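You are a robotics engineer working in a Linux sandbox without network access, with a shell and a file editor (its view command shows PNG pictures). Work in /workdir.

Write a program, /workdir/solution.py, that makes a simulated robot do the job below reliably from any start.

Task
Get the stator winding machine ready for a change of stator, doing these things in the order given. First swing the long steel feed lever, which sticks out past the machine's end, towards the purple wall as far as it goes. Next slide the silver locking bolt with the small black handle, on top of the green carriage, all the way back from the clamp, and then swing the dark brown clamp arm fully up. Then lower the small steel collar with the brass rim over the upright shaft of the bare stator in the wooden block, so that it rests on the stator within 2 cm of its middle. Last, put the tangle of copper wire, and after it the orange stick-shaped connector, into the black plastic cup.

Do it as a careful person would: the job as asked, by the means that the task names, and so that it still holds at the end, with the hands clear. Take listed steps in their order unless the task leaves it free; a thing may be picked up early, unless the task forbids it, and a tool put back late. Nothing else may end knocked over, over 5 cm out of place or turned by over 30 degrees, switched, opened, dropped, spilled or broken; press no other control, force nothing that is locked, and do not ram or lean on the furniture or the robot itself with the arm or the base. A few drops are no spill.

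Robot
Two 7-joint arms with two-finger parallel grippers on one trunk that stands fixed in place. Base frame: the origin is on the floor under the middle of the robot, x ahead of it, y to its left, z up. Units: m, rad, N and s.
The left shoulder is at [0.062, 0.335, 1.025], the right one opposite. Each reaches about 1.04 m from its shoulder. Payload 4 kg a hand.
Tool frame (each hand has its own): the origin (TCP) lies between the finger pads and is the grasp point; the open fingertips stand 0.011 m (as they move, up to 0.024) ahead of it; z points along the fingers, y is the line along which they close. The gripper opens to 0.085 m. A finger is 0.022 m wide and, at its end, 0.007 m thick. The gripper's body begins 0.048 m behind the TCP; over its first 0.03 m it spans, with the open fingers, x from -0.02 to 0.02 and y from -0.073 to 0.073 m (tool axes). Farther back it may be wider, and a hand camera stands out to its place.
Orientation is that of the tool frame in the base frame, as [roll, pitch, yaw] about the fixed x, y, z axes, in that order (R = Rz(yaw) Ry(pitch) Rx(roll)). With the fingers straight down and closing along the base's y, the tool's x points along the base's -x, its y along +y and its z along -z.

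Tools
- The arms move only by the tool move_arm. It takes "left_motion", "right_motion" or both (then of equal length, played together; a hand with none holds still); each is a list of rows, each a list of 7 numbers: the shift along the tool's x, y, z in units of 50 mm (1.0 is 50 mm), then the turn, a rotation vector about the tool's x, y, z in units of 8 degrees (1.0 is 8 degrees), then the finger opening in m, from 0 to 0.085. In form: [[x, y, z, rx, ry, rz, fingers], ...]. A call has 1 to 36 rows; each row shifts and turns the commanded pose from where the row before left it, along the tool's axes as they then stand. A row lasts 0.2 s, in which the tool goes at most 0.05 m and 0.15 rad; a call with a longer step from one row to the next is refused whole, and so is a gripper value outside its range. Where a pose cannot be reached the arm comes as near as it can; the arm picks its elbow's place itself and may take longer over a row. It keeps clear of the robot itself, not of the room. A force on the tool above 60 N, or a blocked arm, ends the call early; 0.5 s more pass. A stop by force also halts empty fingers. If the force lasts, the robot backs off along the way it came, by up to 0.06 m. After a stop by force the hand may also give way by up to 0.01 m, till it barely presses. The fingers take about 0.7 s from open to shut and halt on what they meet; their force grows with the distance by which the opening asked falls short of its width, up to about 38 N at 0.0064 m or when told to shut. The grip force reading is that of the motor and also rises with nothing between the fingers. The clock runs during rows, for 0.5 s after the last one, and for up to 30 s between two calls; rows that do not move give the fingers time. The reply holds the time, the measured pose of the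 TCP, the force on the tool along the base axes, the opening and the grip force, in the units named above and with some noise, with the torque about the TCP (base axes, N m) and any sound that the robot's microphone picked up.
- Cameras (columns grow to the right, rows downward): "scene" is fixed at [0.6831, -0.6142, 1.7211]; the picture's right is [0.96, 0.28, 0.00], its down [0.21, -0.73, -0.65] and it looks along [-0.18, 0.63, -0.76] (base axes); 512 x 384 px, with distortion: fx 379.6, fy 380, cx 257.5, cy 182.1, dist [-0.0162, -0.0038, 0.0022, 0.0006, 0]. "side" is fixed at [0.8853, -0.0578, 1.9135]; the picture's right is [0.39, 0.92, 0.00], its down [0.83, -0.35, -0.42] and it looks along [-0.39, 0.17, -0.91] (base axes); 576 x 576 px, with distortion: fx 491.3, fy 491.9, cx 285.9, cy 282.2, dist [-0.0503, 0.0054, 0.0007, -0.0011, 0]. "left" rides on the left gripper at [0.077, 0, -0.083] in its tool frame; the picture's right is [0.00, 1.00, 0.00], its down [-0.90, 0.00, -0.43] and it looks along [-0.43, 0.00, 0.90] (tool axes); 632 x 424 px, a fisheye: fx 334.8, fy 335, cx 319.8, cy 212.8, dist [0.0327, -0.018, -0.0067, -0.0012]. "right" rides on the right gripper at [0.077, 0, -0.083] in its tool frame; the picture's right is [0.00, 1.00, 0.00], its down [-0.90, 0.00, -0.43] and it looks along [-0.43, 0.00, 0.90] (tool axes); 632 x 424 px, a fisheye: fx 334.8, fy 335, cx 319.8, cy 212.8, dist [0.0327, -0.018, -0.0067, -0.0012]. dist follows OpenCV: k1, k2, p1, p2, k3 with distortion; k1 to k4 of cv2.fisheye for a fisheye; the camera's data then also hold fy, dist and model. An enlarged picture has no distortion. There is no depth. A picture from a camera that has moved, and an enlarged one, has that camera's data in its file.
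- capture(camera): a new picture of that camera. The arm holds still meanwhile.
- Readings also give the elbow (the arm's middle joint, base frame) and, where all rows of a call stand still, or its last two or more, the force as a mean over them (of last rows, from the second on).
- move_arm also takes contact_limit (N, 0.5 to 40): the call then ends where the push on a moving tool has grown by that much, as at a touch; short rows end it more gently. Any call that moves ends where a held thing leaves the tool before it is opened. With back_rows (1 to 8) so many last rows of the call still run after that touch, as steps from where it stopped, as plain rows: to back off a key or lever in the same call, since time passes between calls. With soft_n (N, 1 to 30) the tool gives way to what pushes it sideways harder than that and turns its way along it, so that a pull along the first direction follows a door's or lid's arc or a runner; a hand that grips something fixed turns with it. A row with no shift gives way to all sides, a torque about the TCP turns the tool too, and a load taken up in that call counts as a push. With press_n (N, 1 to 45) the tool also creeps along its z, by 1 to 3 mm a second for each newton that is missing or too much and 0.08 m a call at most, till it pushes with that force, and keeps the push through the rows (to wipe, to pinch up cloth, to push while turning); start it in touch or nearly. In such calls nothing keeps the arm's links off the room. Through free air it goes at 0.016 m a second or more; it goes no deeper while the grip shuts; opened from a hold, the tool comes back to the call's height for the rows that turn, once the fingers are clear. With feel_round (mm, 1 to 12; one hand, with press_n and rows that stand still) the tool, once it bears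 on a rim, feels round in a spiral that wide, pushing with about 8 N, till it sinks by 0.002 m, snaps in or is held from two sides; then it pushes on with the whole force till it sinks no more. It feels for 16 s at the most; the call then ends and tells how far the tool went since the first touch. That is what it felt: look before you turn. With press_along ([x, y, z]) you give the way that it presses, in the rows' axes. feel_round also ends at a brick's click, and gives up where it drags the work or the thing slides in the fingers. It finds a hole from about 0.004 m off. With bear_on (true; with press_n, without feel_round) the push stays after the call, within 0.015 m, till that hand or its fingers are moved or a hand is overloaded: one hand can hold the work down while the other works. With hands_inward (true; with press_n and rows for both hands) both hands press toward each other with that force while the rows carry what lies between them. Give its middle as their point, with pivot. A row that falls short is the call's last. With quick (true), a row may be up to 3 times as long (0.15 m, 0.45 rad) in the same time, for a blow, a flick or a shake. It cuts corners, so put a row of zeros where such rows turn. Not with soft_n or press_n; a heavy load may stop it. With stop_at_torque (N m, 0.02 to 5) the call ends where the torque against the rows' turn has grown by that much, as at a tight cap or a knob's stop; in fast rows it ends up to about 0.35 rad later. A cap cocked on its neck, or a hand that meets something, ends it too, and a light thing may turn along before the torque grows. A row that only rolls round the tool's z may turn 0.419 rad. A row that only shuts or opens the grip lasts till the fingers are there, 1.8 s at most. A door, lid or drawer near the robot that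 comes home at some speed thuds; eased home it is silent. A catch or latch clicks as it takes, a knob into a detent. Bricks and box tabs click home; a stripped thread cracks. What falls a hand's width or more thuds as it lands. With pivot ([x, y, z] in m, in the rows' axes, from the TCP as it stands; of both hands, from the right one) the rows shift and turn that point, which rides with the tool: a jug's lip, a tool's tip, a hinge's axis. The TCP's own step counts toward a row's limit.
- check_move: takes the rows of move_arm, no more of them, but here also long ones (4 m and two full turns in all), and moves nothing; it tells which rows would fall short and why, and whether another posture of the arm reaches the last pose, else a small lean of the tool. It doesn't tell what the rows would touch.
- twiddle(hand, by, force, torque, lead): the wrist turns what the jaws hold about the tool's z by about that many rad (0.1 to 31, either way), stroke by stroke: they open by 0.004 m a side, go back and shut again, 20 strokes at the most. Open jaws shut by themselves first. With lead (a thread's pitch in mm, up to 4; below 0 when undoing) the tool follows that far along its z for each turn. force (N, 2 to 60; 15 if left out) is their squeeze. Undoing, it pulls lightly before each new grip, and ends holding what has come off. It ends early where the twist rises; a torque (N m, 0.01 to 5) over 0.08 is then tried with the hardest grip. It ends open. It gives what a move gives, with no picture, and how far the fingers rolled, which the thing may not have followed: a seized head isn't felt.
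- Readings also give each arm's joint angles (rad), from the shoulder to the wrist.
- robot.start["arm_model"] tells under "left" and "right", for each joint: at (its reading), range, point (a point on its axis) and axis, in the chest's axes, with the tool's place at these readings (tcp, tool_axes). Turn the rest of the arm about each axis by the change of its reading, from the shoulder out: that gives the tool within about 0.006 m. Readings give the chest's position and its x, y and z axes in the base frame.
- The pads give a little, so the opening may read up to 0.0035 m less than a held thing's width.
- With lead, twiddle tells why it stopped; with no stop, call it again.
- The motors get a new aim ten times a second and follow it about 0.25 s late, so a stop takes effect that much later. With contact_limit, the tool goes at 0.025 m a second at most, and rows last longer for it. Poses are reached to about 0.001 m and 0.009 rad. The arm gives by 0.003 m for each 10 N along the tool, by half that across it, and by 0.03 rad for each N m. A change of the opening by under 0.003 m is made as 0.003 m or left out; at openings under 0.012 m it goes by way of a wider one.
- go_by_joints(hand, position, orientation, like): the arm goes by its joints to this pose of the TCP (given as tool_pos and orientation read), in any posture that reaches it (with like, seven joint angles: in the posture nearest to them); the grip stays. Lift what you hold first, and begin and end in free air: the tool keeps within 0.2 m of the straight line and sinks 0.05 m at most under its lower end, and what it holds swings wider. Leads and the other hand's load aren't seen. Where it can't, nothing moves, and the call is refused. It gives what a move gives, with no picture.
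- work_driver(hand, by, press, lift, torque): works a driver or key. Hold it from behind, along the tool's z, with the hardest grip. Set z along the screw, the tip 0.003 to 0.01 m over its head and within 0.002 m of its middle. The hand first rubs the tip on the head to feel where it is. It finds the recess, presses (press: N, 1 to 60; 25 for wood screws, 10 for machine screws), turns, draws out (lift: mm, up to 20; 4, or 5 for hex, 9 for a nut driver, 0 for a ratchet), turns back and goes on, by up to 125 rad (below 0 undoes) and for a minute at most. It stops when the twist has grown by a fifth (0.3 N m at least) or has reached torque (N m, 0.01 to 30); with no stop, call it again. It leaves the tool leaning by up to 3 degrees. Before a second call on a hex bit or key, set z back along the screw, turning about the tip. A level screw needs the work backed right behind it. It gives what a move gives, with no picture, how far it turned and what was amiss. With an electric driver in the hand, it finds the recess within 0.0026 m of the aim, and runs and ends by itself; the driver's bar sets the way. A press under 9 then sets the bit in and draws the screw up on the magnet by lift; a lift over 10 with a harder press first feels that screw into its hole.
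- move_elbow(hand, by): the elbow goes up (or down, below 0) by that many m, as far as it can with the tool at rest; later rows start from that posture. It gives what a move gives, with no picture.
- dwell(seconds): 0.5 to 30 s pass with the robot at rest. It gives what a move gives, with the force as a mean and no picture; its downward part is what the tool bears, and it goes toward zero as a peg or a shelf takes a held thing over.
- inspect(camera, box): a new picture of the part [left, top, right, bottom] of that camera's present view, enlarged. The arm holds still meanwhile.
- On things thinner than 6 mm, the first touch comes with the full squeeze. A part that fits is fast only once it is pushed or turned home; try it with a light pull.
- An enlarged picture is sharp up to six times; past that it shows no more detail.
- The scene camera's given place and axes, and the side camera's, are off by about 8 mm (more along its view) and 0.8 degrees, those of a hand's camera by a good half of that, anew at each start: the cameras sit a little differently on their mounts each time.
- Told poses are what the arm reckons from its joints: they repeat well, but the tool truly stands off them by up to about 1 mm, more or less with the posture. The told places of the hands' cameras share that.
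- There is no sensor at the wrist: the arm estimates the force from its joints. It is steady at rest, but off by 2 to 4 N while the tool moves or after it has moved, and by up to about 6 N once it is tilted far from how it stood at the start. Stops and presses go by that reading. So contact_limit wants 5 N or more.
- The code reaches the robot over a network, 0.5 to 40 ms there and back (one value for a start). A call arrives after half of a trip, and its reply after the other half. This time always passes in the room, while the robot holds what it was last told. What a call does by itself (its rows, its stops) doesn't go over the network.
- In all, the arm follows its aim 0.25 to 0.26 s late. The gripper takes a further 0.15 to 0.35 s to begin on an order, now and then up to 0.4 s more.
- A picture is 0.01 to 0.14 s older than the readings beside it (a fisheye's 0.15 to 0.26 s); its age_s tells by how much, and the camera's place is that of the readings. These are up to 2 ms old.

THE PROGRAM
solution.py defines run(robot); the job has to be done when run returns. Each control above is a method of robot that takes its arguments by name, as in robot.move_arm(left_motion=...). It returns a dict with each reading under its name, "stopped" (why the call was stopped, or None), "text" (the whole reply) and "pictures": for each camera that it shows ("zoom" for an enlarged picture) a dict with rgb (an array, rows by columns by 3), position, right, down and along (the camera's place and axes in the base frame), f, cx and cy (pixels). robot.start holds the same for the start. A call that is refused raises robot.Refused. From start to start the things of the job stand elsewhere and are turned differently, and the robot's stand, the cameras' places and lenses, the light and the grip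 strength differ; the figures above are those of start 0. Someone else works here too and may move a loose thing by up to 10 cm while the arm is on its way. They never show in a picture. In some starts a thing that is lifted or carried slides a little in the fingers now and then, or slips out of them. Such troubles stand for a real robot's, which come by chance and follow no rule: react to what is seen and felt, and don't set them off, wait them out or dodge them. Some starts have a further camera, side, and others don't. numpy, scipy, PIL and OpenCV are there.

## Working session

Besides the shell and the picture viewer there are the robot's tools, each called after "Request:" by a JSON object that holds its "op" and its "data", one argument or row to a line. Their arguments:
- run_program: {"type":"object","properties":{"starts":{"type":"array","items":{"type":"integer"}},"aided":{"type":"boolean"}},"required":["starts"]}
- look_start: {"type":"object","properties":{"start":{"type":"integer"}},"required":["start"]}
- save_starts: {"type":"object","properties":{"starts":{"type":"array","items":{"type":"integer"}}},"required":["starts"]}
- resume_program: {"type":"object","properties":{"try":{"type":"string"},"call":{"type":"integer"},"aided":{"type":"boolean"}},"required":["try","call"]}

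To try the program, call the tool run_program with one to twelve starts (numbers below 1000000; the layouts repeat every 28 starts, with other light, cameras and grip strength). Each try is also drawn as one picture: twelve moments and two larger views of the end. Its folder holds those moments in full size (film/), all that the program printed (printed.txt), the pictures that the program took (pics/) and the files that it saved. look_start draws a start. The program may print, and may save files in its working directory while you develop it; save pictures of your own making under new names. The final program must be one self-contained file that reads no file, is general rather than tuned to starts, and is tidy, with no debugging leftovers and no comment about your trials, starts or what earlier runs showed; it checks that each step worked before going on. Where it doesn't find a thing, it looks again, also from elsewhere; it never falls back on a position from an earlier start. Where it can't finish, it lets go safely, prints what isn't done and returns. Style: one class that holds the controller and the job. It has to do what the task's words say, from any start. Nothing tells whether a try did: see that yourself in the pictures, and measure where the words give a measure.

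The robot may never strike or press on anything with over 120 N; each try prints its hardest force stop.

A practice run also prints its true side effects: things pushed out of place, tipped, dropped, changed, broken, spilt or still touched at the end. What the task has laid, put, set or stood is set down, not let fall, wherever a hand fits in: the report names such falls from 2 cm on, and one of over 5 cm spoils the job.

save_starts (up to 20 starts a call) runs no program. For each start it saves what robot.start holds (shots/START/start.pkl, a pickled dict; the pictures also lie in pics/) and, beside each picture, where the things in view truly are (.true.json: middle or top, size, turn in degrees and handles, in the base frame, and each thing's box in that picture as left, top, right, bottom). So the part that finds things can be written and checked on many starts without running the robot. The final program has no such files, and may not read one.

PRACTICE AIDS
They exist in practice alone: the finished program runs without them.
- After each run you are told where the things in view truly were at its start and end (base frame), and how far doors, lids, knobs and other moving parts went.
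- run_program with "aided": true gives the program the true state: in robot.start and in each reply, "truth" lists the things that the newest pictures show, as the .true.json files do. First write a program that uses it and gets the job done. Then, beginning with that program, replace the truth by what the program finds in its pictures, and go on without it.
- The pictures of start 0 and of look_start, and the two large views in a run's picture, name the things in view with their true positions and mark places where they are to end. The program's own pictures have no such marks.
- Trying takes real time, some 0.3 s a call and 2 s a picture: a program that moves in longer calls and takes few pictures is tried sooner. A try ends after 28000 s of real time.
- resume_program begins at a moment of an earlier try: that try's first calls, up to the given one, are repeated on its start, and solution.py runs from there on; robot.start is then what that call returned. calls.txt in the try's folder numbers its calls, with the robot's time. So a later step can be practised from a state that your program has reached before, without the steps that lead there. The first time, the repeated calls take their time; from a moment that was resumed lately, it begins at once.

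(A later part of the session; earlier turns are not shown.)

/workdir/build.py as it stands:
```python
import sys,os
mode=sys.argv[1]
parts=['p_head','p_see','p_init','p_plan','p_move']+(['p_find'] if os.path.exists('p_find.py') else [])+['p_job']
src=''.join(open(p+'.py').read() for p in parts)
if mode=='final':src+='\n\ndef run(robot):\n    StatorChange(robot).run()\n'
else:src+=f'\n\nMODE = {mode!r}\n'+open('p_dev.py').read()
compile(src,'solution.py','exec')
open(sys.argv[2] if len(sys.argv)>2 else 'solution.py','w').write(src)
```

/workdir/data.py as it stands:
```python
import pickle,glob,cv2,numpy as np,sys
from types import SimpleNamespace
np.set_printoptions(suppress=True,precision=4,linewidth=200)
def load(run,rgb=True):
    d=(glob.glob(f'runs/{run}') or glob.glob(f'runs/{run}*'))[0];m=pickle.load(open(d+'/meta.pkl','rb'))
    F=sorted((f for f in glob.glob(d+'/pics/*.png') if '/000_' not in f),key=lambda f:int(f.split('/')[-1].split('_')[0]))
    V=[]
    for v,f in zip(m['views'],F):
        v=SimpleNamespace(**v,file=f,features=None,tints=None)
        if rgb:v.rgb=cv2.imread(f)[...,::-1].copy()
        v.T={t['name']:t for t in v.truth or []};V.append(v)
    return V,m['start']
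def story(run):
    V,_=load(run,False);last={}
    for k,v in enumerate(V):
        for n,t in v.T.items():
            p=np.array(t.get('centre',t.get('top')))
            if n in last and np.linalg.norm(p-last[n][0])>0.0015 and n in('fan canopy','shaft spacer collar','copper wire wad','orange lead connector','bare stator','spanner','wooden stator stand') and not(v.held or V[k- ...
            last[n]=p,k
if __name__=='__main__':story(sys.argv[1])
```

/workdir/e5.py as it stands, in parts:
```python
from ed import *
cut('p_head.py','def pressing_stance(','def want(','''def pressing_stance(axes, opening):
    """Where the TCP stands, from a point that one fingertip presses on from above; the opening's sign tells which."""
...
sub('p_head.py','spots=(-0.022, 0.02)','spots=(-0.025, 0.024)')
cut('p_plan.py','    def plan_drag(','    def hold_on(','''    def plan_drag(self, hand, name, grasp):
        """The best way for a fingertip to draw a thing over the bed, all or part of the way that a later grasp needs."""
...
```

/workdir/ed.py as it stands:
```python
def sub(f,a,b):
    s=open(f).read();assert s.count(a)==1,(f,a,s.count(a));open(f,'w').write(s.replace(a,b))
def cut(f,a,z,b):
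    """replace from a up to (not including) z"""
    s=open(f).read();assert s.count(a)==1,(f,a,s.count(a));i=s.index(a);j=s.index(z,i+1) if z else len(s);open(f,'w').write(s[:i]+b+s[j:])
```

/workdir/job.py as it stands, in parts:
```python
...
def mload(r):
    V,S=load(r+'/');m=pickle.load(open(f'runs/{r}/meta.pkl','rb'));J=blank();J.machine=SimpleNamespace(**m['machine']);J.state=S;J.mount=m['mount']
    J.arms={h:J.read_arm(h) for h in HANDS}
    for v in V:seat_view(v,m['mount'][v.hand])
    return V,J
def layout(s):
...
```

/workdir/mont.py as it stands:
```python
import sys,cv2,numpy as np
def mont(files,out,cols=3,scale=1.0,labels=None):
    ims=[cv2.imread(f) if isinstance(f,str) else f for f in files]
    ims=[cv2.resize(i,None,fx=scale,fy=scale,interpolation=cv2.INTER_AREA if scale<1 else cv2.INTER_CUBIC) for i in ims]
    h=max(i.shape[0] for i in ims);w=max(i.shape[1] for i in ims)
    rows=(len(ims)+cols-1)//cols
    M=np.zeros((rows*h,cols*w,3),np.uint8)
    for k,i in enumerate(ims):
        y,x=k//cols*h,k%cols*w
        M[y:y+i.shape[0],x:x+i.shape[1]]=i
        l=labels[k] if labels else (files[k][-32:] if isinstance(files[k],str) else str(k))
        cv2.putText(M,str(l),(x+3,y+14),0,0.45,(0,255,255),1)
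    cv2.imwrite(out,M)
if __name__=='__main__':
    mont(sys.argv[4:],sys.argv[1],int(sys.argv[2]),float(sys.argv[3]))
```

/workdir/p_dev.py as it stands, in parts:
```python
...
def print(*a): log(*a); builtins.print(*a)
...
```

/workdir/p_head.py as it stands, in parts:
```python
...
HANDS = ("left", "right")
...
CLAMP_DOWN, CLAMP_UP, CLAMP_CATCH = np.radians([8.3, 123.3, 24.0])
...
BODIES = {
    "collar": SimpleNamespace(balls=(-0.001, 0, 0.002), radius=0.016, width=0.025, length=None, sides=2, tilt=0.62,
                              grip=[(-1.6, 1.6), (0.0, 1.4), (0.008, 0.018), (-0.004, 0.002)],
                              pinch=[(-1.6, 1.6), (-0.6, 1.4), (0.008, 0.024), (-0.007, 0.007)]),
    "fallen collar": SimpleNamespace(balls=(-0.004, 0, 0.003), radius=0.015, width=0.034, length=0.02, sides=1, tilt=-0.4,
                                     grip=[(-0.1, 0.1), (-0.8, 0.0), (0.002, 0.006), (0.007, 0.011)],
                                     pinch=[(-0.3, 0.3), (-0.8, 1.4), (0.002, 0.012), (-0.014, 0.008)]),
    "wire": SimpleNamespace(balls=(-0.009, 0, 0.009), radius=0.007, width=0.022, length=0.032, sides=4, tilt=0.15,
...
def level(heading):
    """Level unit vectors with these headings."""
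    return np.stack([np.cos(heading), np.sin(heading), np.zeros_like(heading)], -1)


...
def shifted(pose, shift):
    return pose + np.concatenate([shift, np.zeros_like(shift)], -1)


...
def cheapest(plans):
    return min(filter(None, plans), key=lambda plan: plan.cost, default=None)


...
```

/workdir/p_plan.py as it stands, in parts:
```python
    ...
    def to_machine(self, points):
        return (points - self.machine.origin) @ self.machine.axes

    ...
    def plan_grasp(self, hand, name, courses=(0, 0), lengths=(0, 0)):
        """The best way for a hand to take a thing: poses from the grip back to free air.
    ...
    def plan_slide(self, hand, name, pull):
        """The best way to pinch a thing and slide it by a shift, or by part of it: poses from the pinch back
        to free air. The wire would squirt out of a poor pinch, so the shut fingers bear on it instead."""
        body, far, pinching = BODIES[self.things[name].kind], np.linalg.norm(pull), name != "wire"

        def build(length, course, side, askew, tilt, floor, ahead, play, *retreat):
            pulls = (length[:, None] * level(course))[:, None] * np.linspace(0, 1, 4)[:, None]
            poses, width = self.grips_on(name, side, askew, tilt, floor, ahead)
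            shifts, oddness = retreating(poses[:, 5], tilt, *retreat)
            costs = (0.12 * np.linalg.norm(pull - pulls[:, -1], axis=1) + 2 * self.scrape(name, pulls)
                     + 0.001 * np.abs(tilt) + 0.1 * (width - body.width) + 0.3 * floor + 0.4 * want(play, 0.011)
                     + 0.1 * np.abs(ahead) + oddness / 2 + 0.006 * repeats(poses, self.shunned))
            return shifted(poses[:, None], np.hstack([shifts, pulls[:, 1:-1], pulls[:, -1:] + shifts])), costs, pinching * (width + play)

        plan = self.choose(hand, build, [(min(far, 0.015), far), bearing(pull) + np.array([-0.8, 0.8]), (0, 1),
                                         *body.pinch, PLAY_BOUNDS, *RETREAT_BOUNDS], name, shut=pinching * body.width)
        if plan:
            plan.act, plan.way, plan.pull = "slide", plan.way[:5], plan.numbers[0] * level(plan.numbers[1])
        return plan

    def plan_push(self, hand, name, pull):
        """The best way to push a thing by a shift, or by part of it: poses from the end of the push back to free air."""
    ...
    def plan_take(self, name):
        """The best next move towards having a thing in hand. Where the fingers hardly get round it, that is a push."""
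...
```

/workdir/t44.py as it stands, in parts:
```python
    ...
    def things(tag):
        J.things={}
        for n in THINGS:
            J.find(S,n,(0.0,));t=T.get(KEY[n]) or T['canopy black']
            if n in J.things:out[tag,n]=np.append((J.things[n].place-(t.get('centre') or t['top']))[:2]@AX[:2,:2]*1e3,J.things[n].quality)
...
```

```bash
cd /workdir && cut -c1-210 runs/040_start61/log.txt | grep -v snap | head -120
```

```text
  [1] t276 l n3 [0.7457, 0.1327, 0.9758] F[1.9, 1.4, -0.8] o0.0503 g0.1 q[0.3, 0.7, -0.0, 1.2, -0.1, 0.8, 0.2]   
  [2] t279 l n10 [0.704, 0.2372, 0.9578] F[1.8, 0.9, -0.6] o0.0503 g0.2 q[-0.6, 0.9, -0.8, 1.4, -0.3, 0.7, 1.5]   
  [5] t284 l n14 [0.73, 0.1288, 1.0157] F[2.5, -1.9, -2.7] o0.0503 g0.1 q[0.3, 0.9, 0.0, 0.5, 0.0, 1.6, -0.3]   
  [8] t289 l n9 [0.6548, 0.1852, 0.9587] F[3.2, 0.9, 0.4] o0.0503 g0.1 q[-0.5, 0.6, -0.8, 2.0, -0.4, -0.1, 0.1]   
  [11] t293 l n13 [0.666, 0.0862, 1.0605] F[0.3, -0.4, -1.7] o0.0503 g0.1 q[1.0, 0.7, 0.9, 1.0, -0.2, 1.2, -1.7]   
* find collar True <f[0.82   0.0915 0.864 ] h-14 q1.32> TRUE [0.816, 0.096, 0.864] yaw-98.0 tilt101 err[ 4.  -4.5  0. ] 
  [14] t299 l n7 [0.7378, 0.0905, 0.9964] F[1.5, 0.3, -1.1] o0.0503 g0.1 q[0.7, 0.7, 0.6, 1.2, -0.3, 0.8, -1.0]   
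  [17] t304 l n18 [0.7159, 0.1589, 0.9603] F[1.2, 1.1, -2.2] o0.0503 g0.1 q[-0.3, 0.7, -0.7, 1.7, -0.1, 0.0, 0.6]   
  [20] t309 l n15 [0.7688, 0.2037, 0.9612] F[3.3, -0.5, 0.8] o0.0503 g0.1 q[-0.6, 1.2, -1.2, 1.1, 0.4, 0.8, 1.8]   
* find collar True <f[0.8196 0.0927 0.864 ] h349 q1.27> TRUE [0.816, 0.096, 0.864] yaw-98.0 tilt101 err[ 3.6 -3.3  0. ] 
* plan_take collar None   
* take collar False   
  [23] t341 l n8 [0.7105, 0.2833, 0.9087] F[4.8, -0.1, 0.1] o0.0503 g0.0 q[-1.0, 1.7, -1.6, 1.4, 0.4, 0.7, 2.3]   
  [26] t346 l n14 [0.716, 0.1153, 1.0594] F[1.4, 1.5, -0.8] o0.0503 g0.1 q[0.1, 0.6, -0.4, 1.2, 0.4, 0.9, 0.7]   
  [29] t350 l n8 [0.7136, 0.1594, 0.9575] F[4.0, 1.2, 1.4] o0.0503 g0.2 q[-0.3, 0.7, -0.7, 1.7, 0.1, 0.0, 0.5]   
  [32] t354 l n16 [0.7458, 0.0549, 0.9947] F[1.2, 0.9, -1.1] o0.0503 g0.1 q[0.7, 0.9, 0.5, 0.7, 0.0, 1.2, -1.0]   
* find collar True <f[0.8166 0.0953 0.864 ] h-2 q1.19> TRUE [0.816, 0.096, 0.864] yaw-98.0 tilt101 err[ 0.6 -0.7  0. ] 
  [35] t359 l n5 [0.7327, 0.0936, 0.9973] F[1.7, -0.2, 0.0] o0.0503 g0.0 q[0.6, 0.7, 0.4, 1.2, -0.1, 0.8, -1.1]   
  [38] t364 l n15 [0.7463, 0.1413, 0.9959] F[0.3, -0.6, 0.0] o0.0503 g0.0 q[0.1, 0.7, -0.2, 1.2, -0.1, 0.8, 0.4]   
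  [41] t368 l n15 [0.7645, 0.2071, 0.9623] F[4.4, 0.4, 1.5] o0.0503 g0.1 q[-0.5, 1.0, -0.9, 1.1, -0.0, 0.8, 2.1]   
* find collar True <f[0.8189 0.0924 0.864 ] h-12 q1.22> TRUE [0.816, 0.096, 0.864] yaw-98.0 tilt101 err[ 2.9 -3.6  0. ] 
* plan_take collar None   
* take collar False   
  [44] t401 l n6 [0.7106, 0.2836, 0.909] F[3.5, -0.8, 1.6] o0.0503 g0.0 q[-1.0, 1.6, -1.3, 1.4, -0.1, 0.7, 2.6]   
  [47] t406 l n16 [0.7153, 0.1148, 1.0596] F[2.3, 0.0, -1.9] o0.0503 g0.1 q[0.3, 0.6, -0.1, 1.2, 0.1, 0.9, 0.8]   
  [50] t409 l n8 [0.7142, 0.1596, 0.9572] F[3.7, -0.2, -0.1] o0.0503 g0.0 q[-0.3, 0.7, -0.6, 1.7, -0.3, 0.0, 0.9]   
  [53] t414 l n16 [0.7433, 0.0536, 0.9949] F[-0.9, -0.7, -1.9] o0.0503 g0.1 q[0.8, 1.0, 0.8, 0.7, -0.2, 1.2, -0.8]   
* find collar True <f[0.8164 0.0951 0.864 ] h-3 q1.20> TRUE [0.816, 0.096, 0.864] yaw-98.0 tilt101 err[ 0.4 -0.9  0. ] 
  [56] t419 l n5 [0.7341, 0.0938, 0.9984] F[2.3, 1.0, -1.3] o0.0503 g0.1 q[0.8, 0.7, 0.7, 1.2, -0.4, 0.8, -0.9]   
  [59] t423 l n15 [0.7449, 0.1418, 0.9961] F[3.2, -0.2, 0.0] o0.0503 g0.1 q[0.3, 0.7, 0.2, 1.2, -0.4, 0.8, 0.6]   
  [62] t428 l n18 [0.7643, 0.2061, 0.9618] F[3.9, 2.8, -0.7] o0.0503 g0.1 q[-0.4, 0.9, -0.6, 1.2, -0.5, 0.8, 2.4]   
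* find collar True <f[0.8184 0.0924 0.864 ] h-13 q1.25> TRUE [0.816, 0.096, 0.864] yaw-98.0 tilt101 err[ 2.4 -3.6  0. ] 
* plan_take collar None   
* take collar False   
  [65] t461 l n6 [0.7086, 0.283, 0.909] F[5.1, -1.1, 1.8] o0.0503 g0.0 q[-0.9, 1.4, -1.1, 1.4, -0.5, 0.7, 3.0]   
  [68] t466 l n15 [0.7625, 0.1551, 0.9937] F[1.7, 0.2, -0.9] o0.0503 g0.0 q[0.1, 0.8, -0.1, 1.0, -0.3, 1.0, 0.8]   
  [71] t469 l n8 [0.7132, 0.1601, 0.9576] F[2.8, 2.1, -0.3] o0.0503 g0.0 q[-0.3, 0.7, -0.7, 1.8, -0.6, 0.0, 1.2]   
  [74] t474 l n16 [0.7286, 0.0457, 1.0614] F[-0.2, 0.0, -1.9] o0.0503 g0.2 q[0.8, 0.9, 0.9, 0.6, -0.3, 1.4, -0.8]   
* find collar True <f[0.8189 0.0926 0.864 ] h-12 q1.24> TRUE [0.816, 0.096, 0.864] yaw-98.0 tilt101 err[ 2.9 -3.4  0. ] 
  [77] t478 l n2 [0.7446, 0.0539, 0.9971] F[-0.4, 0.8, -1.2] o0.0503 g0.1 q[0.8, 1.0, 0.8, 0.7, -0.3, 1.3, -0.8]   
  [80] t483 l n16 [0.7128, 0.1594, 0.9602] F[3.0, 1.0, 0.0] o0.0503 g0.2 q[-0.3, 0.7, -0.7, 1.7, -0.5, 0.0, 1.0]   
  [83] t487 l n15 [0.7677, 0.2056, 0.9602] F[4.5, 1.1, 2.2] o0.0503 g0.0 q[-0.5, 1.1, -0.9, 1.1, -0.0, 0.8, 2.1]   
* find collar True <f[0.8189 0.0929 0.864 ] h-10 q1.24> TRUE [0.816, 0.096, 0.864] yaw-98.0 tilt101 err[ 2.9 -3.1  0. ] 
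* plan_take collar None   
* take collar False   
  [86] t520 l n6 [0.7102, 0.2833, 0.909] F[4.9, -0.8, 0.8] o0.0503 g0.1 q[-1.0, 1.6, -1.3, 1.4, -0.1, 0.6, 2.6]   
  [89] t525 l n15 [0.7621, 0.1558, 0.9945] F[0.6, 1.7, 0.1] o0.0503 g0.0 q[-0.0, 0.8, -0.3, 1.0, -0.2, 1.0, 0.8]   
  [92] t528 l n8 [0.7135, 0.1596, 0.9571] F[2.7, -0.7, -1.1] o0.0503 g0.1 q[-0.3, 0.7, -0.7, 1.8, -0.4, 0.0, 0.9]   
  [95] t533 l n16 [0.73, 0.0468, 1.0627] F[2.5, -0.4, -1.3] o0.0503 g0.2 q[0.8, 0.9, 0.7, 0.5, -0.2, 1.4, -0.9]   
* find collar True <f[0.8157 0.0951 0.864 ] h-4 q1.17> TRUE [0.816, 0.096, 0.864] yaw-98.0 tilt101 err[-0.3 -0.9  0. ] 
  [98] t538 l n5 [0.7319, 0.0935, 0.9973] F[0.6, -0.3, -0.4] o0.0503 g0.1 q[0.8, 0.7, 0.7, 1.2, -0.4, 0.8, -1.0]   
  [101] t543 l n15 [0.7453, 0.141, 0.9977] F[3.7, 0.3, 0.6] o0.0503 g0.0 q[0.2, 0.7, 0.1, 1.2, -0.3, 0.8, 0.6]   
  [104] t547 l n15 [0.7641, 0.2069, 0.961] F[3.5, 0.1, 1.7] o0.0503 g0.1 q[-0.4, 1.0, -0.7, 1.2, -0.4, 0.8, 2.3]   
* find collar True <f[0.8184 0.0922 0.864 ] h347 q1.25> TRUE [0.816, 0.096, 0.864] yaw-98.0 tilt101 err[ 2.4 -3.8  0. ] 
* plan_take collar None   
* take collar False   
  [107] t579 l n6 [0.7084, 0.2816, 0.9089] F[5.3, 0.3, 1.7] o0.0503 g0.1 q[-0.9, 1.5, -1.1, 1.4, -0.4, 0.7, 2.9]   
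  [110] t585 l n20 [0.7146, 0.161, 0.9564] F[2.4, 1.1, -0.7] o0.0503 g0.2 q[-0.3, 0.7, -0.6, 1.7, -0.9, 0.1, 1.4]   
  [113] t589 l n10 [0.7298, 0.0349, 1.0604] F[1.2, 0.6, -1.1] o0.0503 g0.0 q[0.8, 0.9, 0.7, 0.5, -0.2, 1.4, -0.0]   
  [116] t593 l n12 [0.7425, 0.0534, 0.9949] F[-0.1, 1.7, 0.2] o0.0503 g0.0 q[0.8, 1.0, 0.8, 0.7, -0.3, 1.2, -0.8]   
* find collar True <f[0.8166 0.0949 0.864 ] h-1 q1.26> TRUE [0.816, 0.096, 0.864] yaw-98.0 tilt101 err[ 0.6 -1.1  0. ] 
  [119] t598 l n5 [0.7336, 0.0933, 0.9973] F[1.3, -0.6, -2.2] o0.0503 g0.0 q[0.8, 0.8, 0.8, 1.2, -0.5, 0.9, -0.9]   
  [122] t603 l n15 [0.7464, 0.1412, 0.9966] F[2.1, 0.2, 0.0] o0.0503 g0.0 q[0.3, 0.7, 0.2, 1.2, -0.5, 0.8, 0.6]   
  [125] t608 l n15 [0.7645, 0.2071, 0.9616] F[2.1, -0.8, 2.0] o0.0503 g0.1 q[-0.4, 0.9, -0.5, 1.1, -0.6, 0.9, 2.4]   
* find collar True <f[0.8182 0.0926 0.864 ] h-14 q1.29> TRUE [0.816, 0.096, 0.864] yaw-98.0 tilt101 err[ 2.2 -3.4  0. ] 
* plan_take collar None   
* take collar False   
  [128] t641 l n6 [0.7088, 0.2827, 0.909] F[4.6, -0.4, 1.0] o0.0503 g0.1 q[-0.9, 1.4, -1.0, 1.4, -0.6, 0.7, 3.0]   
  [131] t646 l n20 [0.7136, 0.1601, 0.9577] F[2.5, 3.7, -1.7] o0.0503 g0.1 q[-0.3, 0.7, -0.6, 1.7, -1.0, 0.0, 1.5]   
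  [134] t650 l n7 [0.7122, 0.0885, 1.0604] F[1.3, 1.2, -0.8] o0.0503 g0.1 q[0.7, 0.6, 0.5, 1.1, -0.2, 1.0, 0.7]   
  [137] t654 l n15 [0.744, 0.0539, 0.9954] F[1.2, -0.1, 0.4] o0.0503 g0.0 q[0.8, 1.0, 0.9, 0.7, -0.4, 1.2, -0.8]   
* find collar True <f[0.8162 0.0958 0.864 ] h-1 q1.24> TRUE [0.816, 0.096, 0.864] yaw-98.0 tilt101 err[ 0.2 -0.2  0. ] 
  [140] t660 l n5 [0.7332, 0.0941, 0.9971] F[4.9, 0.6, -0.7] o0.0503 g0.0 q[0.8, 0.8, 0.8, 1.2, -0.6, 0.9, -0.9]   
  [143] t664 l n15 [0.745, 0.1418, 0.997] F[1.6, 1.0, -0.4] o0.0503 g0.0 q[0.3, 0.7, 0.3, 1.2, -0.5, 0.9, 0.7]   
  [146] t669 l n15 [0.7644, 0.2067, 0.9617] F[4.5, 0.8, -1.5] o0.0503 g0.0 q[-0.3, 0.9, -0.4, 1.2, -0.7, 0.9, 2.5]   
* find collar True <f[0.8186 0.0922 0.864 ] h-13 q1.27> TRUE [0.816, 0.096, 0.864] yaw-98.0 tilt101 err[ 2.6 -3.8  0. ] 
* plan_take collar None   
* take collar False   
  [149] t703 l n6 [0.7101, 0.2827, 0.9079] F[5.0, 0.5, 1.5] o0.0503 g0.1 q[-0.9, 1.4, -0.9, 1.4, -0.7, 0.8, 3.1]   
  [152] t708 l n14 [0.7149, 0.116, 1.0599] F[2.4, 0.9, -0.1] o0.0503 g0.1 q[0.4, 0.6, 0.1, 1.2, -0.1, 0.9, 0.9]   
  [155] t712 l n10 [0.7147, 0.1593, 0.9576] F[1.8, 1.9, 0.6] o0.0503 g0.0 q[-0.3, 0.7, -0.6, 1.7, -0.7, 0.0, 1.2]   
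  [158] t717 l n16 [0.7437, 0.054, 0.9946] F[1.3, -1.4, -2.3] o0.0503 g0.1 q[0.8, 1.0, 0.9, 0.7, -0.4, 1.3, -0.8]   
* find collar True <f[0.8186 0.0929 0.864 ] h-12 q1.24> TRUE [0.816, 0.096, 0.864] yaw-98.0 tilt101 err[ 2.6 -3.1  0. ] 
  [161] t722 l n4 [0.7434, 0.0534, 0.9962] F[1.5, -1.2, -1.4] o0.0503 g0.1 q[0.8, 1.0, 0.9, 0.7, -0.4, 1.3, -0.8]   
  [164] t727 l n16 [0.7142, 0.1616, 0.9609] F[1.8, -1.3, 1.1] o0.0503 g0.1 q[-0.3, 0.7, -0.6, 1.7, -0.8, 0.0, 1.4]   
  [167] t732 l n15 [0.7667, 0.2046, 0.9603] F[3.4, -0.1, 1.5] o0.0503 g0.1 q[-0.4, 1.0, -0.7, 1.1, -0.3, 0.8, 2.2]   
* find collar True <f[0.8184 0.0931 0.864 ] h-10 q1.24> TRUE [0.816, 0.096, 0.864] yaw-98.0 tilt101 err[ 2.4 -2.9  0. ] 
* plan_take collar None   
* take collar False   
  [170] t764 l n6 [0.7097, 0.2832, 0.9087] F[3.9, -0.7, 1.7] o0.0503 g0.0 q[-0.9, 1.5, -1.2, 1.4, -0.3, 0.7, 2.8]   
  [173] t770 l n20 [0.7135, 0.1606, 0.9573] F[3.3, 0.6, 0.3] o0.0503 g0.1 q[-0.3, 0.7, -0.6, 1.8, -1.2, 0.0, 1.7]   
  [176] t773 l n7 [0.7135, 0.0889, 1.0604] F[0.0, 0.6, -1.8] o0.0503 g0.0 q[0.8, 0.6, 0.6, 1.1, -0.3, 1.0, 0.7]   
  [179] t778 l n15 [0.7427, 0.0541, 0.9935] F[1.0, -0.3, -2.1] o0.0503 g0.1 q[0.8, 1.0, 1.0, 0.7, -0.4, 1.3, -0.8]   
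* find collar True <f[0.8164 0.0949 0.864 ] h3 q1.19> TRUE [0.816, 0.096, 0.864] yaw-98.0 tilt101 err[ 0.4 -1.1  0. ] 
  [182] t783 l n5 [0.7339, 0.0936, 0.9978] F[1.0, -0.1, -0.6] o0.0503 g0.1 q[0.8, 0.8, 0.9, 1.2, -0.7, 0.9, -0.8]   
  [185] t788 l n15 [0.7455, 0.1399, 0.9966] F[0.8, -0.1, -1.4] o0.0503 g0.1 q[0.4, 0.7, 0.4, 1.2, -0.6, 0.9, 0.7]   
  [188] t792 l n15 [0.7642, 0.2066, 0.9615] F[0.7, -0.2, -0.1] o0.0503 g0.0 q[-0.3, 0.9, -0.2, 1.2, -0.8, 1.0, 2.5]   
* find collar True <f[0.8186 0.0924 0.864 ] h-13 q1.23> TRUE [0.816, 0.096, 0.864] yaw-98.0 tilt101 err[ 2.6 -3.6  0. ] 
* plan_take collar None   
* take collar False   
  [191] t825 l n6 [0.7095, 0.2841, 0.9093] F[5.3, 1.0, 1.6] o0.0503 g0.2 q[-0.9, 1.4, -1.0, 1.4, -0.7, 0.8, 3.1]   
  [194] t829 l n15 [0.7618, 0.1545, 0.9941] F[0.7, 0.5, -1.6] o0.0503 g0.1 q[0.1, 0.8, -0.0, 1.0, -0.4, 1.0, 0.9]   
  [197] t832 l n8 [0.7138, 0.1598, 0.9574] F[2.3, 1.4, -0.9] o0.0503 g0.0 q[-0.3, 0.7, -0.6, 1.7, -0.7, 0.0, 1.3]   
  [200] t837 l n16 [0.7291, 0.0463, 1.0617] F[1.4, 0.3, -1.2] o0.0503 g0.1 q[0.8, 1.0, 0.9, 0.6, -0.4, 1.4, -0.8]   
* find collar True <f[0.8171 0.0949 0.864 ] h-4 q1.23> TRUE [0.816, 0.096, 0.864] yaw-98.0 tilt101 err[ 1.1 -1.1  0. ] 
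  [203] t842 l n5 [0.7335, 0.0929, 0.9987] F[0.4, -0.5, -0.9] o0.0503 g0.0 q[0.8, 0.8, 0.9, 1.2, -0.6, 0.9, -0.9]   
  [206] t847 l n15 [0.7467, 0.1407, 0.997] F[2.1, -0.1, -2.5] o0.0503 g0.0 q[0.4, 0.7, 0.3, 1.2, -0.5, 0.9, 0.7]   
  [209] t852 l n15 [0.7651, 0.2072, 0.9613] F[1.6, 0.2, 1.5] o0.0503 g0.1 q[-0.3, 0.9, -0.3, 1.2, -0.7, 0.9, 2.5]   
* find collar True <f[0.8184 0.0926 0.864 ] h-12 q1.29> TRUE [0.816, 0.096, 0.864] yaw-98.0 tilt101 err[ 2.4 -3.4  0. ] 
* plan_take collar None   
* take collar False   
  [212] t880 l n6 [0.71, 0.2831, 0.9084] F[5.9, -1.5, 0.6] o0.0503 g0.1 q[-0.9, 1.4, -0.9, 1.4, -0.7, 0.8, 3.1]   
  [215] t885 l n18 [0.7123, 0.1606, 0.9576] F[2.8, -0.5, 0.1] o0.0503 g0.1 q[-0.5, 0.8, -0.9, 1.7, -1.6, -0.2, 2.2]   
  [218] t888 l n7 [0.714, 0.088, 1.0596] F[0.6, 0.2, -2.0] o0.0503 g0.0 q[-0.0, 0.9, -1.3, 1.1, -1.8, -1.4, 3.1]   
  [221] t893 l n15 [0.7434, 0.0537, 0.9952] F[0.6, -1.1, -2.6] o0.0503 g0.1 q[0.3, 1.1, -1.0, 0.7, -1.8, -1.5, 1.8]   
* find collar True <f[0.8159 0.0962 0.864 ] h0 q1.28> TRUE [0.816, 0.096, 0.864] yaw-98.0 tilt101 err[-0.1  0.2  0. ] 
  [224] t900 l n16 [0.4838, 0.4872, 1.2053] F[-0.1, -2.1, -3.6] o0.0503 g0.0 q[-1.0, 0.6, -1.7, 1.0, -2.3, -1.9, 2.6]   
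REFUSED go_by_joints it found no way there; nothing moved
  [225] t903 l n15 [0.7346, 0.0953, 0.9974] F[1.0, 0.0, -0.9] o0.0503 g0.1 q[-0.0, 0.9, -1.1, 1.1, -1.9, -1.2, 1.3]   
  [228] t908 l n15 [0.7448, 0.1421, 0.997] F[3.5, 1.6, -1.6] o0.0503 g0.1 q[-0.3, 1.1, -1.4, 1.2, -2.0, -1.1, 2.9]   
```

```bash
cd /workdir && cat > t50.py <<'E'
from job import *
import time
J=layout(5);V,K=mload('037_start61');J.machine=K.machine;J.machine.clamp=CLAMP_UP;J.state=K.state;J.arms=K.arms
for n,p,h in(('stator',[0.611,0.031,0.85],45),('cup',[0.699,0.155,0.85],0),('wire',[0.752,0.243,0.855],-45),('connector',[0.644,-0.132,0.856],45)):J.things[n]=SimpleNamespace(kind=n,place=np.array(p),heading=np.radians(h))
J.things['collar']=SimpleNamespace(kind='fallen collar',place=np.array([0.817,0.095,0.864]),heading=np.radians(-8));J.first_seen['collar']=np.array([0.7634,0.1273,0.865])
for n in J.things:print(n,J.to_machine(J.things[n].place).round(3))
for c in np.radians([(0,120),(120,240),(240,360)]):
    g=cheapest(J.plan_grasp(h,'collar',c,(0.01,0.11)) for h in HANDS);print(g and (g.hand,g.cost,g.gap,g.pull@J.machine.axes))
    if g:
        for h in HANDS:
            s=J.plan_slide(h,'collar',g.pull);print('  slide',s and (s.cost,s.gap,s.pull))
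for k in range(8):
    c=level(J.things['collar'].heading+k*np.pi/4)
    p=cheapest(J.plan_push(h,'collar',0.05*c) for h in HANDS);print('push',(c@J.machine.axes).round(2),p and (p.hand,round(p.cost,3),round(p.gap,4),p.numbers.round(3)))
E
OMP_NUM_THREADS=1 python3 t50.py
```

```text
stator [0.006 0.209 0.   ]
cup [0.156 0.232 0.   ]
collar [0.195 0.105 0.014]
wire [0.256 0.255 0.005]
connector [-0.088  0.072  0.006]
None
('left', np.float64(0.044857761895946674), np.float64(0.0007924179732799533), array([-0.0525,  0.0967,  0.    ]))
  slide None
  slide None
None
push [ 0.59 -0.81  0.  ] ('left', np.float64(0.027), np.float64(0.007), array([ 0.015,  0.02 ,  0.345,  1.664, -0.013,  0.427, -0.235, -0.151]))
push [ 0.99 -0.15  0.  ] ('left', np.float64(0.04), np.float64(0.007), array([ 0.015, -0.68 ,  0.375, -1.506,  0.001, -0.474, -0.2  , -0.454]))
push [0.81 0.59 0.  ] ('left', np.float64(0.038), np.float64(0.0063), array([ 0.015, -0.479,  0.622,  0.887, -0.024, -0.75 ,  0.758,  0.66 ]))
push [0.15 0.99 0.  ] ('right', np.float64(0.026), np.float64(0.0025), array([ 0.015, -0.162,  0.815, -1.131,  0.068,  0.725,  0.275,  0.628]))
push [-0.59  0.81  0.  ] None
push [-0.99  0.15  0.  ] None
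push [-0.81 -0.59  0.  ] None
push [-0.15 -0.99  0.  ] ('left', np.float64(0.011), np.float64(0.0031), array([ 0.03 , -0.988,  0.447,  1.296,  0.   , -0.411,  0.351, -0.577]))
```

View /workdir/runs/040_start61/film.png

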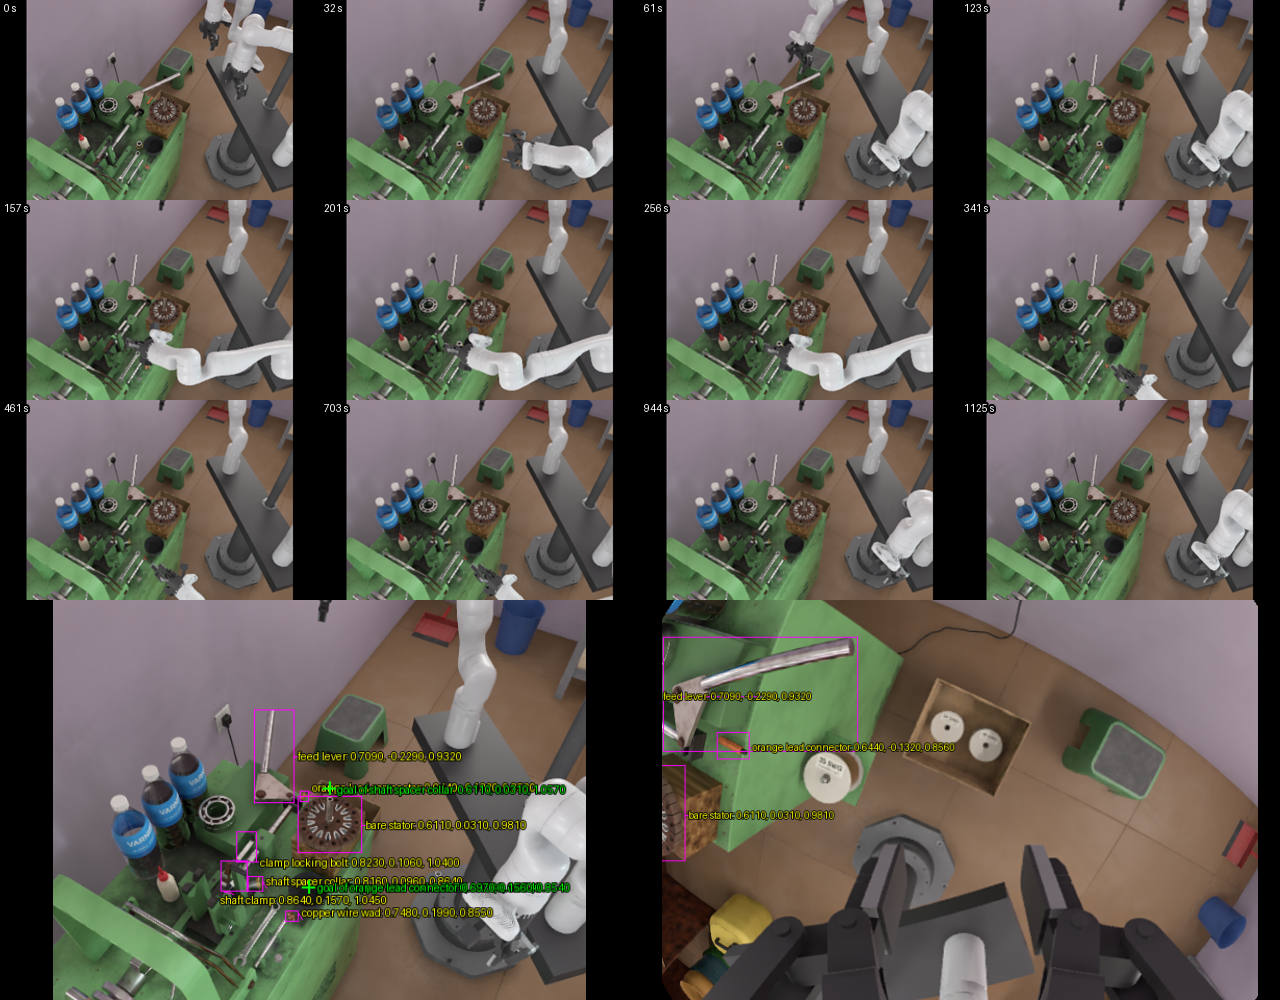

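```bash
cd /workdir && python3 - <<'E'
from ed import *
sub('p_head.py','pinch=[(-0.3, 0.3), (-0.8, 1.4), (0.002, 0.012), (-0.014, 0.008)]','pinch=[(-3.1, 3.1), (0.0, 1.0), (0.0275, 0.0275), (0.0, 0.004)]')
sub('p_plan.py','''        to free air. The wire would squirt out of a poor pinch, so the shut fingers bear on it instead."""
        body, far, pinching = BODIES[self.things[name].kind], np.linalg.norm(pull), name != "wire"
''','''        to free air. What would squirt out of a poor pinch, the shut fingers bear on instead."""
        kind, far = self.things[name].kind, np.linalg.norm(pull)
        body, pinching = BODIES[kind], kind in ("collar", "connector")
''')
sub('p_plan.py','''            return shifted(poses[:, None], np.hstack([shifts, pulls[:, 1:-1], pulls[:, -1:] + shifts])), costs, pinching * (width + play)
''','''            ways = shifted(poses[:, None], np.hstack([shifts, pulls[:, 1:-1], pulls[:, -1:] + shifts]))
            return ways, costs, pinching * (width + play)
''')
E
cat >> t50.py <<'E'
for _ in range(4):
    P=J.plan_take('collar');print(P and (P.act,P.hand,P.cost,P.gap,P.pull@J.machine.axes,P.numbers.round(3)),flush=True)
    if not P or P.act=='lift':break
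    J.things['collar'].place=J.things['collar'].place+P.pull
E
sed -i 's/^for k in range(8):/for k in range(0):/' t50.py; OMP_NUM_THREADS=1 python3 t50.py
```

```text
stator [0.006 0.209 0.   ]
cup [0.156 0.232 0.   ]
collar [0.195 0.105 0.014]
wire [0.256 0.255 0.005]
connector [-0.088  0.072  0.006]
None
('left', np.float64(0.044857761895946674), np.float64(0.0007924179732799533), array([-0.0525,  0.0967,  0.    ]))
  slide (np.float64(0.016129054900166494), np.float64(0.006359879143536091), array([-0.067 ,  0.0063,  0.    ]))
  slide (np.float64(0.020677941956789778), np.float64(0.004781485348939893), array([-0.0521,  0.0328,  0.    ]))
None
('push', 'left', np.float64(0.06326302455628083), np.float64(0.00627115398645401), array([0.0121, 0.0088, 0.    ]), array([ 0.015, -0.479,  0.622,  0.887, -0.024, -0.75 ,  0.758,  0.66 ]))
('slide', 'left', np.float64(0.04688953233450818), np.float64(0.003931254464387894), array([-0.0533,  0.0493,  0.    ]), array([ 0.073,  3.196,  0.763, -0.732,  0.857,  0.028,  0.002,  0.011,  0.688,  0.671, -0.39 ]))
('push', 'left', np.float64(0.07030812944130892), np.float64(0.007), array([-0.0197, -0.0144,  0.    ]), array([ 0.024, -0.534,  0.174, -1.485,  0.048,  0.009,  0.075, -0.094]))
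('slide', 'left', np.float64(0.06272191520809485), np.float64(0.007), array([-0.0139,  0.0313,  0.    ]), array([ 0.034,  2.789,  0.814, -1.378,  0.492,  0.028,  0.   ,  0.011, -0.12 , -0.211,  0.544]))
```

```bash
cd /workdir && python3 res.py 037_start61 "job.first_seen['collar'] = np.array([0.7634, 0.1273, 0.865]); job.lost_at['collar'] = job.first_seen['collar']; job.grip['left'] = 0.05; job.fingers('left', 0.05); job.fit_collar()"
```

```text
(no output)
```

Request:
{"op": "resume_program", "data": {
  "try": "037_start61",
  "call": 117,
  "aided": true
}}

```text
start 61: the program ran to its end; ended at 1413 s after 441 calls; force stops 0; side effects: shaft collar tipped; picture: runs/041_start61/film.png
truly, at the start (base frame, m): feed lever middle [0.635, -0.142, 0.932], turned to 56.0 degrees (shut 0.0, open 56.0); clamp locking bolt middle [0.912, 0.195, 1.04], slid to 0.055 (shut 0.0, open 0.055); shaft clamp middle [0.949, 0.243, 1.025], turned to -0.0 degrees (shut 0.0, open 115.0); shaft spacer collar middle [0.763, 0.127, 0.865], turned -45.0 degrees; bare stator middle [0.611, 0.031, 0.981], turned -45.0 degrees; copper wire wad middle [0.752, 0.243, 0.855], turned -45.0 degrees; canopy black top [0.699, 0.155, 0.854], turned -45.0 degrees; orange lead connector middle [0.644, -0.132, 0.856], turned -45.0 degrees; wooden stator stand middle [0.611, 0.031, 0.9], turned 45.0 degrees
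truly, at the end (base frame, m): feed lever middle [0.708, -0.229, 0.932], turned to 0.2 degrees (shut 0.0, open 56.0); clamp locking bolt middle [0.823, 0.106, 1.04], slid to 0.0001 (shut 0.0, open 0.055); shaft clamp middle [0.864, 0.157, 1.045], turned to 115.0 degrees (shut 0.0, open 115.0); shaft spacer collar middle [0.747, 0.101, 0.864], turned -120.0 degrees; bare stator middle [0.611, 0.031, 0.981], turned -45.0 degrees; copper wire wad middle [0.752, 0.243, 0.855], turned -45.0 degrees; canopy black top [0.696, 0.159, 0.854], turned -44.0 degrees; orange lead connector middle [0.644, -0.132, 0.856], turned -45.0 degrees
truly, parts that move: feed lever turns from 0 (shut) to 56 (open) degrees: 56 at the start, -0 to 56 on the way, 0.2 at the end; clamp locking bolt slides from 0 (shut) to 55 (open) mm: 55 at the start, 0 to 55 on the way, 0.1 at the end; shaft clamp turns from 0 (shut) to 115 (open) degrees: -0 at the start, -0 to 115 on the way, 115 at the end; stator slide slides from 0 (shut) to 70 (open) mm: -0 at the start, -0 to 0.3 on the way, 0.2 at the end; winding flyer turns from 0 (shut) to 360 (open) degrees: 0 at the start, 0 to 0 on the way, 0 at the end
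origin [ 0.7567 -0.1185  0.85  ]
Traceback (most recent call last):
  File "solution.py", line 1708, in run
    job.first_seen['collar'] = np.array([0.7634, 0.1273, 0.865]); job.lost_at['collar'] = job.first_seen['collar']; job.grip['left'] = 0.05; job.fingers('left', 0.05); job.fit_collar()
                                                                                                                                                                        ~~~~~~~~~~~~~~^^
  File "solution.py", line 1545, in fit_collar
    raise RuntimeError("the collar doesn't go onto the shaft")
RuntimeError: the collar doesn't go onto the shaft
```

```bash
cd /workdir; cut -c1-210 runs/041_start61/log.txt | grep '^\*\|stopped\|thud' | grep -v 'fit_thing\|watch' | head -120
```

```text
* find collar True <f[0.8198 0.0915 0.864 ] h-14 q1.34> TRUE [0.816, 0.096, 0.864] yaw-98.0 tilt101 err[ 3.8 -4.5  0. ] 
* find collar True <f[0.8196 0.0927 0.864 ] h350 q1.29> TRUE [0.816, 0.096, 0.864] yaw-98.0 tilt101 err[ 3.6 -3.3  0. ] 
* plan_take collar <left [0.805, 0.09, 0.878, 0.613, -0.364, -1.311] o0.000 gap7.0 c69.4 push [0.0026 0.0148 0.    ]>   
  [31] t350 l n5 [0.7991, 0.0746, 0.8795] F[3.0, 1.3, 0.1] o0.0 g29.0 q[0.0, 1.0, -0.5, 1.3, 0.5, 0.3, 0.8] stopped in row 5 (left hand): the force on the tool changed by as much as w  
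* take collar False   
* find collar True <f[0.8189 0.1004 0.864 ] h8 q1.24> TRUE [0.819, 0.102, 0.864] yaw-94.0 tilt101 err[-0.1 -1.6  0. ] 
* find collar True <f[0.8186 0.1006 0.864 ] h9 q1.21> TRUE [0.819, 0.102, 0.864] yaw-94.0 tilt101 err[-0.4 -1.4  0. ] 
* plan_take collar <left [0.812, 0.11, 0.9, 0.504, -0.76, -0.985] o0.000 gap5.9 c44.0 slide [-0.0724 -0.003   0.    ]>   
* confirm collar True  TRUE [0.819, 0.102, 0.864] yaw-94.0 tilt101 err[ 1.9 -3.2  0. ] 
  [63] t436 l n1 [0.8154, 0.109, 0.8987] F[2.7, -0.2, 3.5] o0.0 g31.7 q[-0.4, 1.5, -1.5, 1.1, 1.1, 0.7, 0.5] stopped in row 1 (left hand): the force on the tool changed by as much as w  
* slide  None   
* take collar False   
* find collar True <f[0.75   0.1009 0.864 ] h-2 q1.51> TRUE [0.749, 0.101, 0.864] yaw-98.0 tilt101 err[ 1.  -0.1  0. ] 
* find collar True <f[0.7502 0.1006 0.864 ] h-2 q1.55> TRUE [0.749, 0.101, 0.864] yaw-98.0 tilt101 err[ 1.2 -0.4  0. ] 
* plan_take collar <left [0.728, 0.119, 0.876, 0.119, -0.097, 1.056] o0.058 gap7.0 c70.4 push [-0.0007 -0.022   0.    ]>   
* take collar False   
* find collar True <f[0.7416 0.0819 0.864 ] h328 q1.28> TRUE [0.743, 0.084, 0.864] yaw-131.0 tilt101 err[-1.4 -2.1  0. ] 
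* find collar True <f[0.743  0.0828 0.864 ] h324 q1.24> TRUE [0.743, 0.084, 0.864] yaw-131.0 tilt101 err[-0.  -1.2  0. ] 
* plan_take collar <left [0.743, 0.083, 0.903, 0.208, -0.446, -1.135] o0.000 gap7.0 c67.1 slide [0.0191 0.055  0.    ]>   
* confirm collar True  TRUE [0.743, 0.084, 0.864] yaw-131.0 tilt101 err[-0.9  0.2  0. ] 
  [132] t628 l n1 [0.7433, 0.0844, 0.9022] F[2.1, 0.6, 0.9] o0.0 g29.9 q[-0.2, 1.1, -1.0, 1.0, 0.5, 1.0, 0.6] stopped in row 1 (left hand): the force on the tool changed by as much as w  
* slide  None   
* take collar False   
* find collar True <f[0.7354 0.1084 0.864 ] h142 q1.12> TRUE [0.749, 0.1, 0.864] yaw-121.0 tilt101 err[-13.6   8.4   0. ] 
* find collar True <f[0.7507 0.0987 0.864 ] h325 q1.35> TRUE [0.749, 0.1, 0.864] yaw-121.0 tilt101 err[ 1.7 -1.3  0. ] 
* plan_take collar <left [0.751, 0.099, 0.903, 0.327, 0.258, 0.667] o0.000 gap7.0 c70.3 slide [0.0113 0.039  0.    ]>   
* confirm collar True  TRUE [0.749, 0.1, 0.864] yaw-121.0 tilt101 err[ 0.8 -2.9  0. ] 
* take collar False   
* find collar True <f[0.7351 0.1093 0.864 ] h147 q1.34> TRUE [0.749, 0.1, 0.864] yaw-121.0 tilt101 err[-13.9   9.3   0. ] 
* find collar True <f[0.7354 0.1093 0.864 ] h148 q1.30> TRUE [0.749, 0.1, 0.864] yaw-121.0 tilt101 err[-13.6   9.3   0. ] 
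* plan_take collar <left [0.737, 0.1, 0.878, 0.215, 0.112, 1.122] o0.000 gap2.1 c62.0 push [-0.0145  0.009   0.    ]>   
  [196] t784 l n5 [0.7582, 0.0896, 0.8979] F[-0.7, -1.7, 0.7] o0.0 g31.7 q[0.3, 1.1, -0.5, 0.5, 0.7, 1.4, -1.7] stopped in row 2 (left hand): the force on the tool changed by as much as w  
* take collar False   
* find collar True <f[0.7493 0.0985 0.864 ] h327 q1.33> TRUE [0.749, 0.1, 0.864] yaw-120.0 tilt101 err[ 0.3 -1.5  0. ] 
* find collar True <f[0.7347 0.1095 0.864 ] h145 q1.16> TRUE [0.749, 0.1, 0.864] yaw-120.0 tilt101 err[-14.3   9.5   0. ] 
* plan_take collar <left [0.736, 0.096, 0.878, 0.221, 0.048, 1.275] o0.000 gap2.0 c58.2 push [-0.0131  0.0092  0.    ]>   
  [228] t868 l n5 [0.7558, 0.0837, 0.8966] F[-1.2, -1.9, 1.4] o0.0 g32.3 q[0.3, 1.1, -0.6, 0.6, 0.7, 1.3, -1.9] stopped in row 2 (left hand): the force on the tool changed by as much as w  
* take collar False   
* find collar True <f[0.7495 0.0989 0.864 ] h328 q1.35> TRUE [0.749, 0.1, 0.864] yaw-120.0 tilt101 err[ 0.5 -1.1  0. ] 
* find collar True <f[0.7347 0.1095 0.864 ] h147 q1.28> TRUE [0.749, 0.1, 0.864] yaw-120.0 tilt101 err[-14.3   9.5   0. ] 
* plan_take collar <left [0.74, 0.105, 0.878, 0.227, 0.104, 0.951] o0.000 gap1.6 c58.4 push [-0.0136  0.009   0.    ]>   
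  [259] t944 l n5 [0.7599, 0.0937, 0.8993] F[0.6, -1.8, -0.4] o0.0 g32.0 q[0.3, 1.1, -0.5, 0.6, 0.7, 1.4, -1.5] stopped in row 2 (left hand): the force on the tool changed by as much as w  
* take collar False   
* find collar True <f[0.7498 0.0991 0.864 ] h327 q1.39> TRUE [0.749, 0.1, 0.864] yaw-120.0 tilt101 err[ 0.8 -0.9  0. ] 
* find collar True <f[0.7336 0.1097 0.864 ] h149 q1.26> TRUE [0.749, 0.1, 0.864] yaw-120.0 tilt101 err[-15.4   9.7   0. ] 
* plan_take collar <left [0.74, 0.106, 0.878, 0.246, 0.142, 0.961] o0.000 gap1.6 c64.9 push [-0.0135  0.0081  0.    ]>   
  [290] t1017 l n5 [0.7598, 0.0963, 0.8996] F[0.7, 1.8, -1.2] o0.0 g31.8 q[0.3, 1.1, -0.4, 0.6, 0.6, 1.4, -1.5] stopped in row 2 (left hand): the force on the tool changed by as much as w  
* take collar False   
* find collar True <f[0.7495 0.0996 0.864 ] h327 q1.32> TRUE [0.749, 0.101, 0.864] yaw-120.0 tilt101 err[ 0.5 -1.4  0. ] 
* find collar True <f[0.7338 0.1106 0.864 ] h149 q1.28> TRUE [0.749, 0.101, 0.864] yaw-120.0 tilt101 err[-15.2   9.6   0. ] 
* plan_take collar <left [0.738, 0.096, 0.877, 0.204, 0.046, 1.443] o0.000 gap2.1 c63.2 push [-0.0129  0.0077  0.    ]>   
  [321] t1093 l n5 [0.761, 0.0875, 0.8961] F[0.2, -0.4, -0.1] o0.0 g31.3 q[0.3, 1.1, -0.3, 0.6, 0.4, 1.3, -1.9] stopped in row 2 (left hand): the force on the tool changed by as much as w  
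* take collar False   
* find collar True <f[0.7475 0.0989 0.864 ] h328 q1.30> TRUE [0.747, 0.101, 0.864] yaw-120.0 tilt101 err[ 0.5 -2.1  0. ] 
* find collar True <f[0.7334 0.1107 0.864 ] h153 q1.19> TRUE [0.747, 0.101, 0.864] yaw-120.0 tilt101 err[-13.6   9.7   0. ] 
* plan_take collar <left [0.739, 0.098, 0.877, 0.146, 0.013, -1.73] o0.000 gap2.1 c81.8 push [-0.0137  0.0071  0.    ]>   
  [352] t1172 l n5 [0.7595, 0.0891, 0.897] F[-0.9, -2.9, -1.0] o0.0 g32.1 q[0.3, 1.2, -0.6, 0.4, 0.6, 1.5, 1.2] stopped in row 2 (left hand): the force on the tool changed by as much as w  
* take collar False   
* find collar True <f[0.7476 0.0988 0.864 ] h328 q1.42> TRUE [0.747, 0.101, 0.864] yaw-120.0 tilt101 err[ 0.6 -2.2  0. ] 
* find collar True <f[0.7319 0.11   0.864 ] h149 q1.28> TRUE [0.747, 0.101, 0.864] yaw-120.0 tilt101 err[-15.1   9.    0. ] 
* plan_take collar <left [0.736, 0.112, 0.903, 0.226, 0.116, 0.472] o0.000 gap1.4 c91.5 slide [-0.0529  0.0607  0.    ]>   
* confirm collar False  TRUE [0.747, 0.101, 0.864] yaw-120.0 tilt101 
* take collar False   
* find collar True <f[0.732 0.109 0.864] h150 q1.46> TRUE [0.747, 0.101, 0.864] yaw-120.0 tilt101 err[-15.   8.   0.] 
* find collar True <f[0.7323 0.1098 0.864 ] h150 q1.51> TRUE [0.747, 0.101, 0.864] yaw-120.0 tilt101 err[-14.7   8.8   0. ] 
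* plan_take collar <left [0.74, 0.098, 0.877, 0.138, -0.002, -1.515] o0.000 gap2.0 c66.8 push [-0.013   0.0075  0.    ]>   
  [408] t1328 l n5 [0.7594, 0.0876, 0.8977] F[2.3, -1.1, -0.1] o0.0 g32.2 q[0.2, 1.2, -0.9, 0.4, 0.9, 1.5, 1.0] stopped in row 2 (left hand): the force on the tool changed by as much as w  
* take collar False   
* find collar True <f[0.7321 0.1096 0.864 ] h148 q1.42> TRUE [0.747, 0.101, 0.864] yaw-120.0 tilt101 err[-14.9   8.6   0. ] 
* find collar True <f[0.733 0.11  0.864] h149 q1.31> TRUE [0.747, 0.101, 0.864] yaw-120.0 tilt101 err[-14.   9.   0.] 
* plan_take collar <left [0.743, 0.1, 0.877, 0.136, -0.029, -1.334] o0.000 gap1.6 c64.9 push [-0.0129  0.0077  0.    ]>   
  [439] t1407 l n5 [0.7614, 0.0893, 0.8983] F[-0.1, -1.1, -0.3] o0.0 g31.7 q[0.2, 1.2, -1.0, 0.4, 0.9, 1.5, 0.8] stopped in row 2 (left hand): the force on the tool changed by as much as w  
* take collar False   
```

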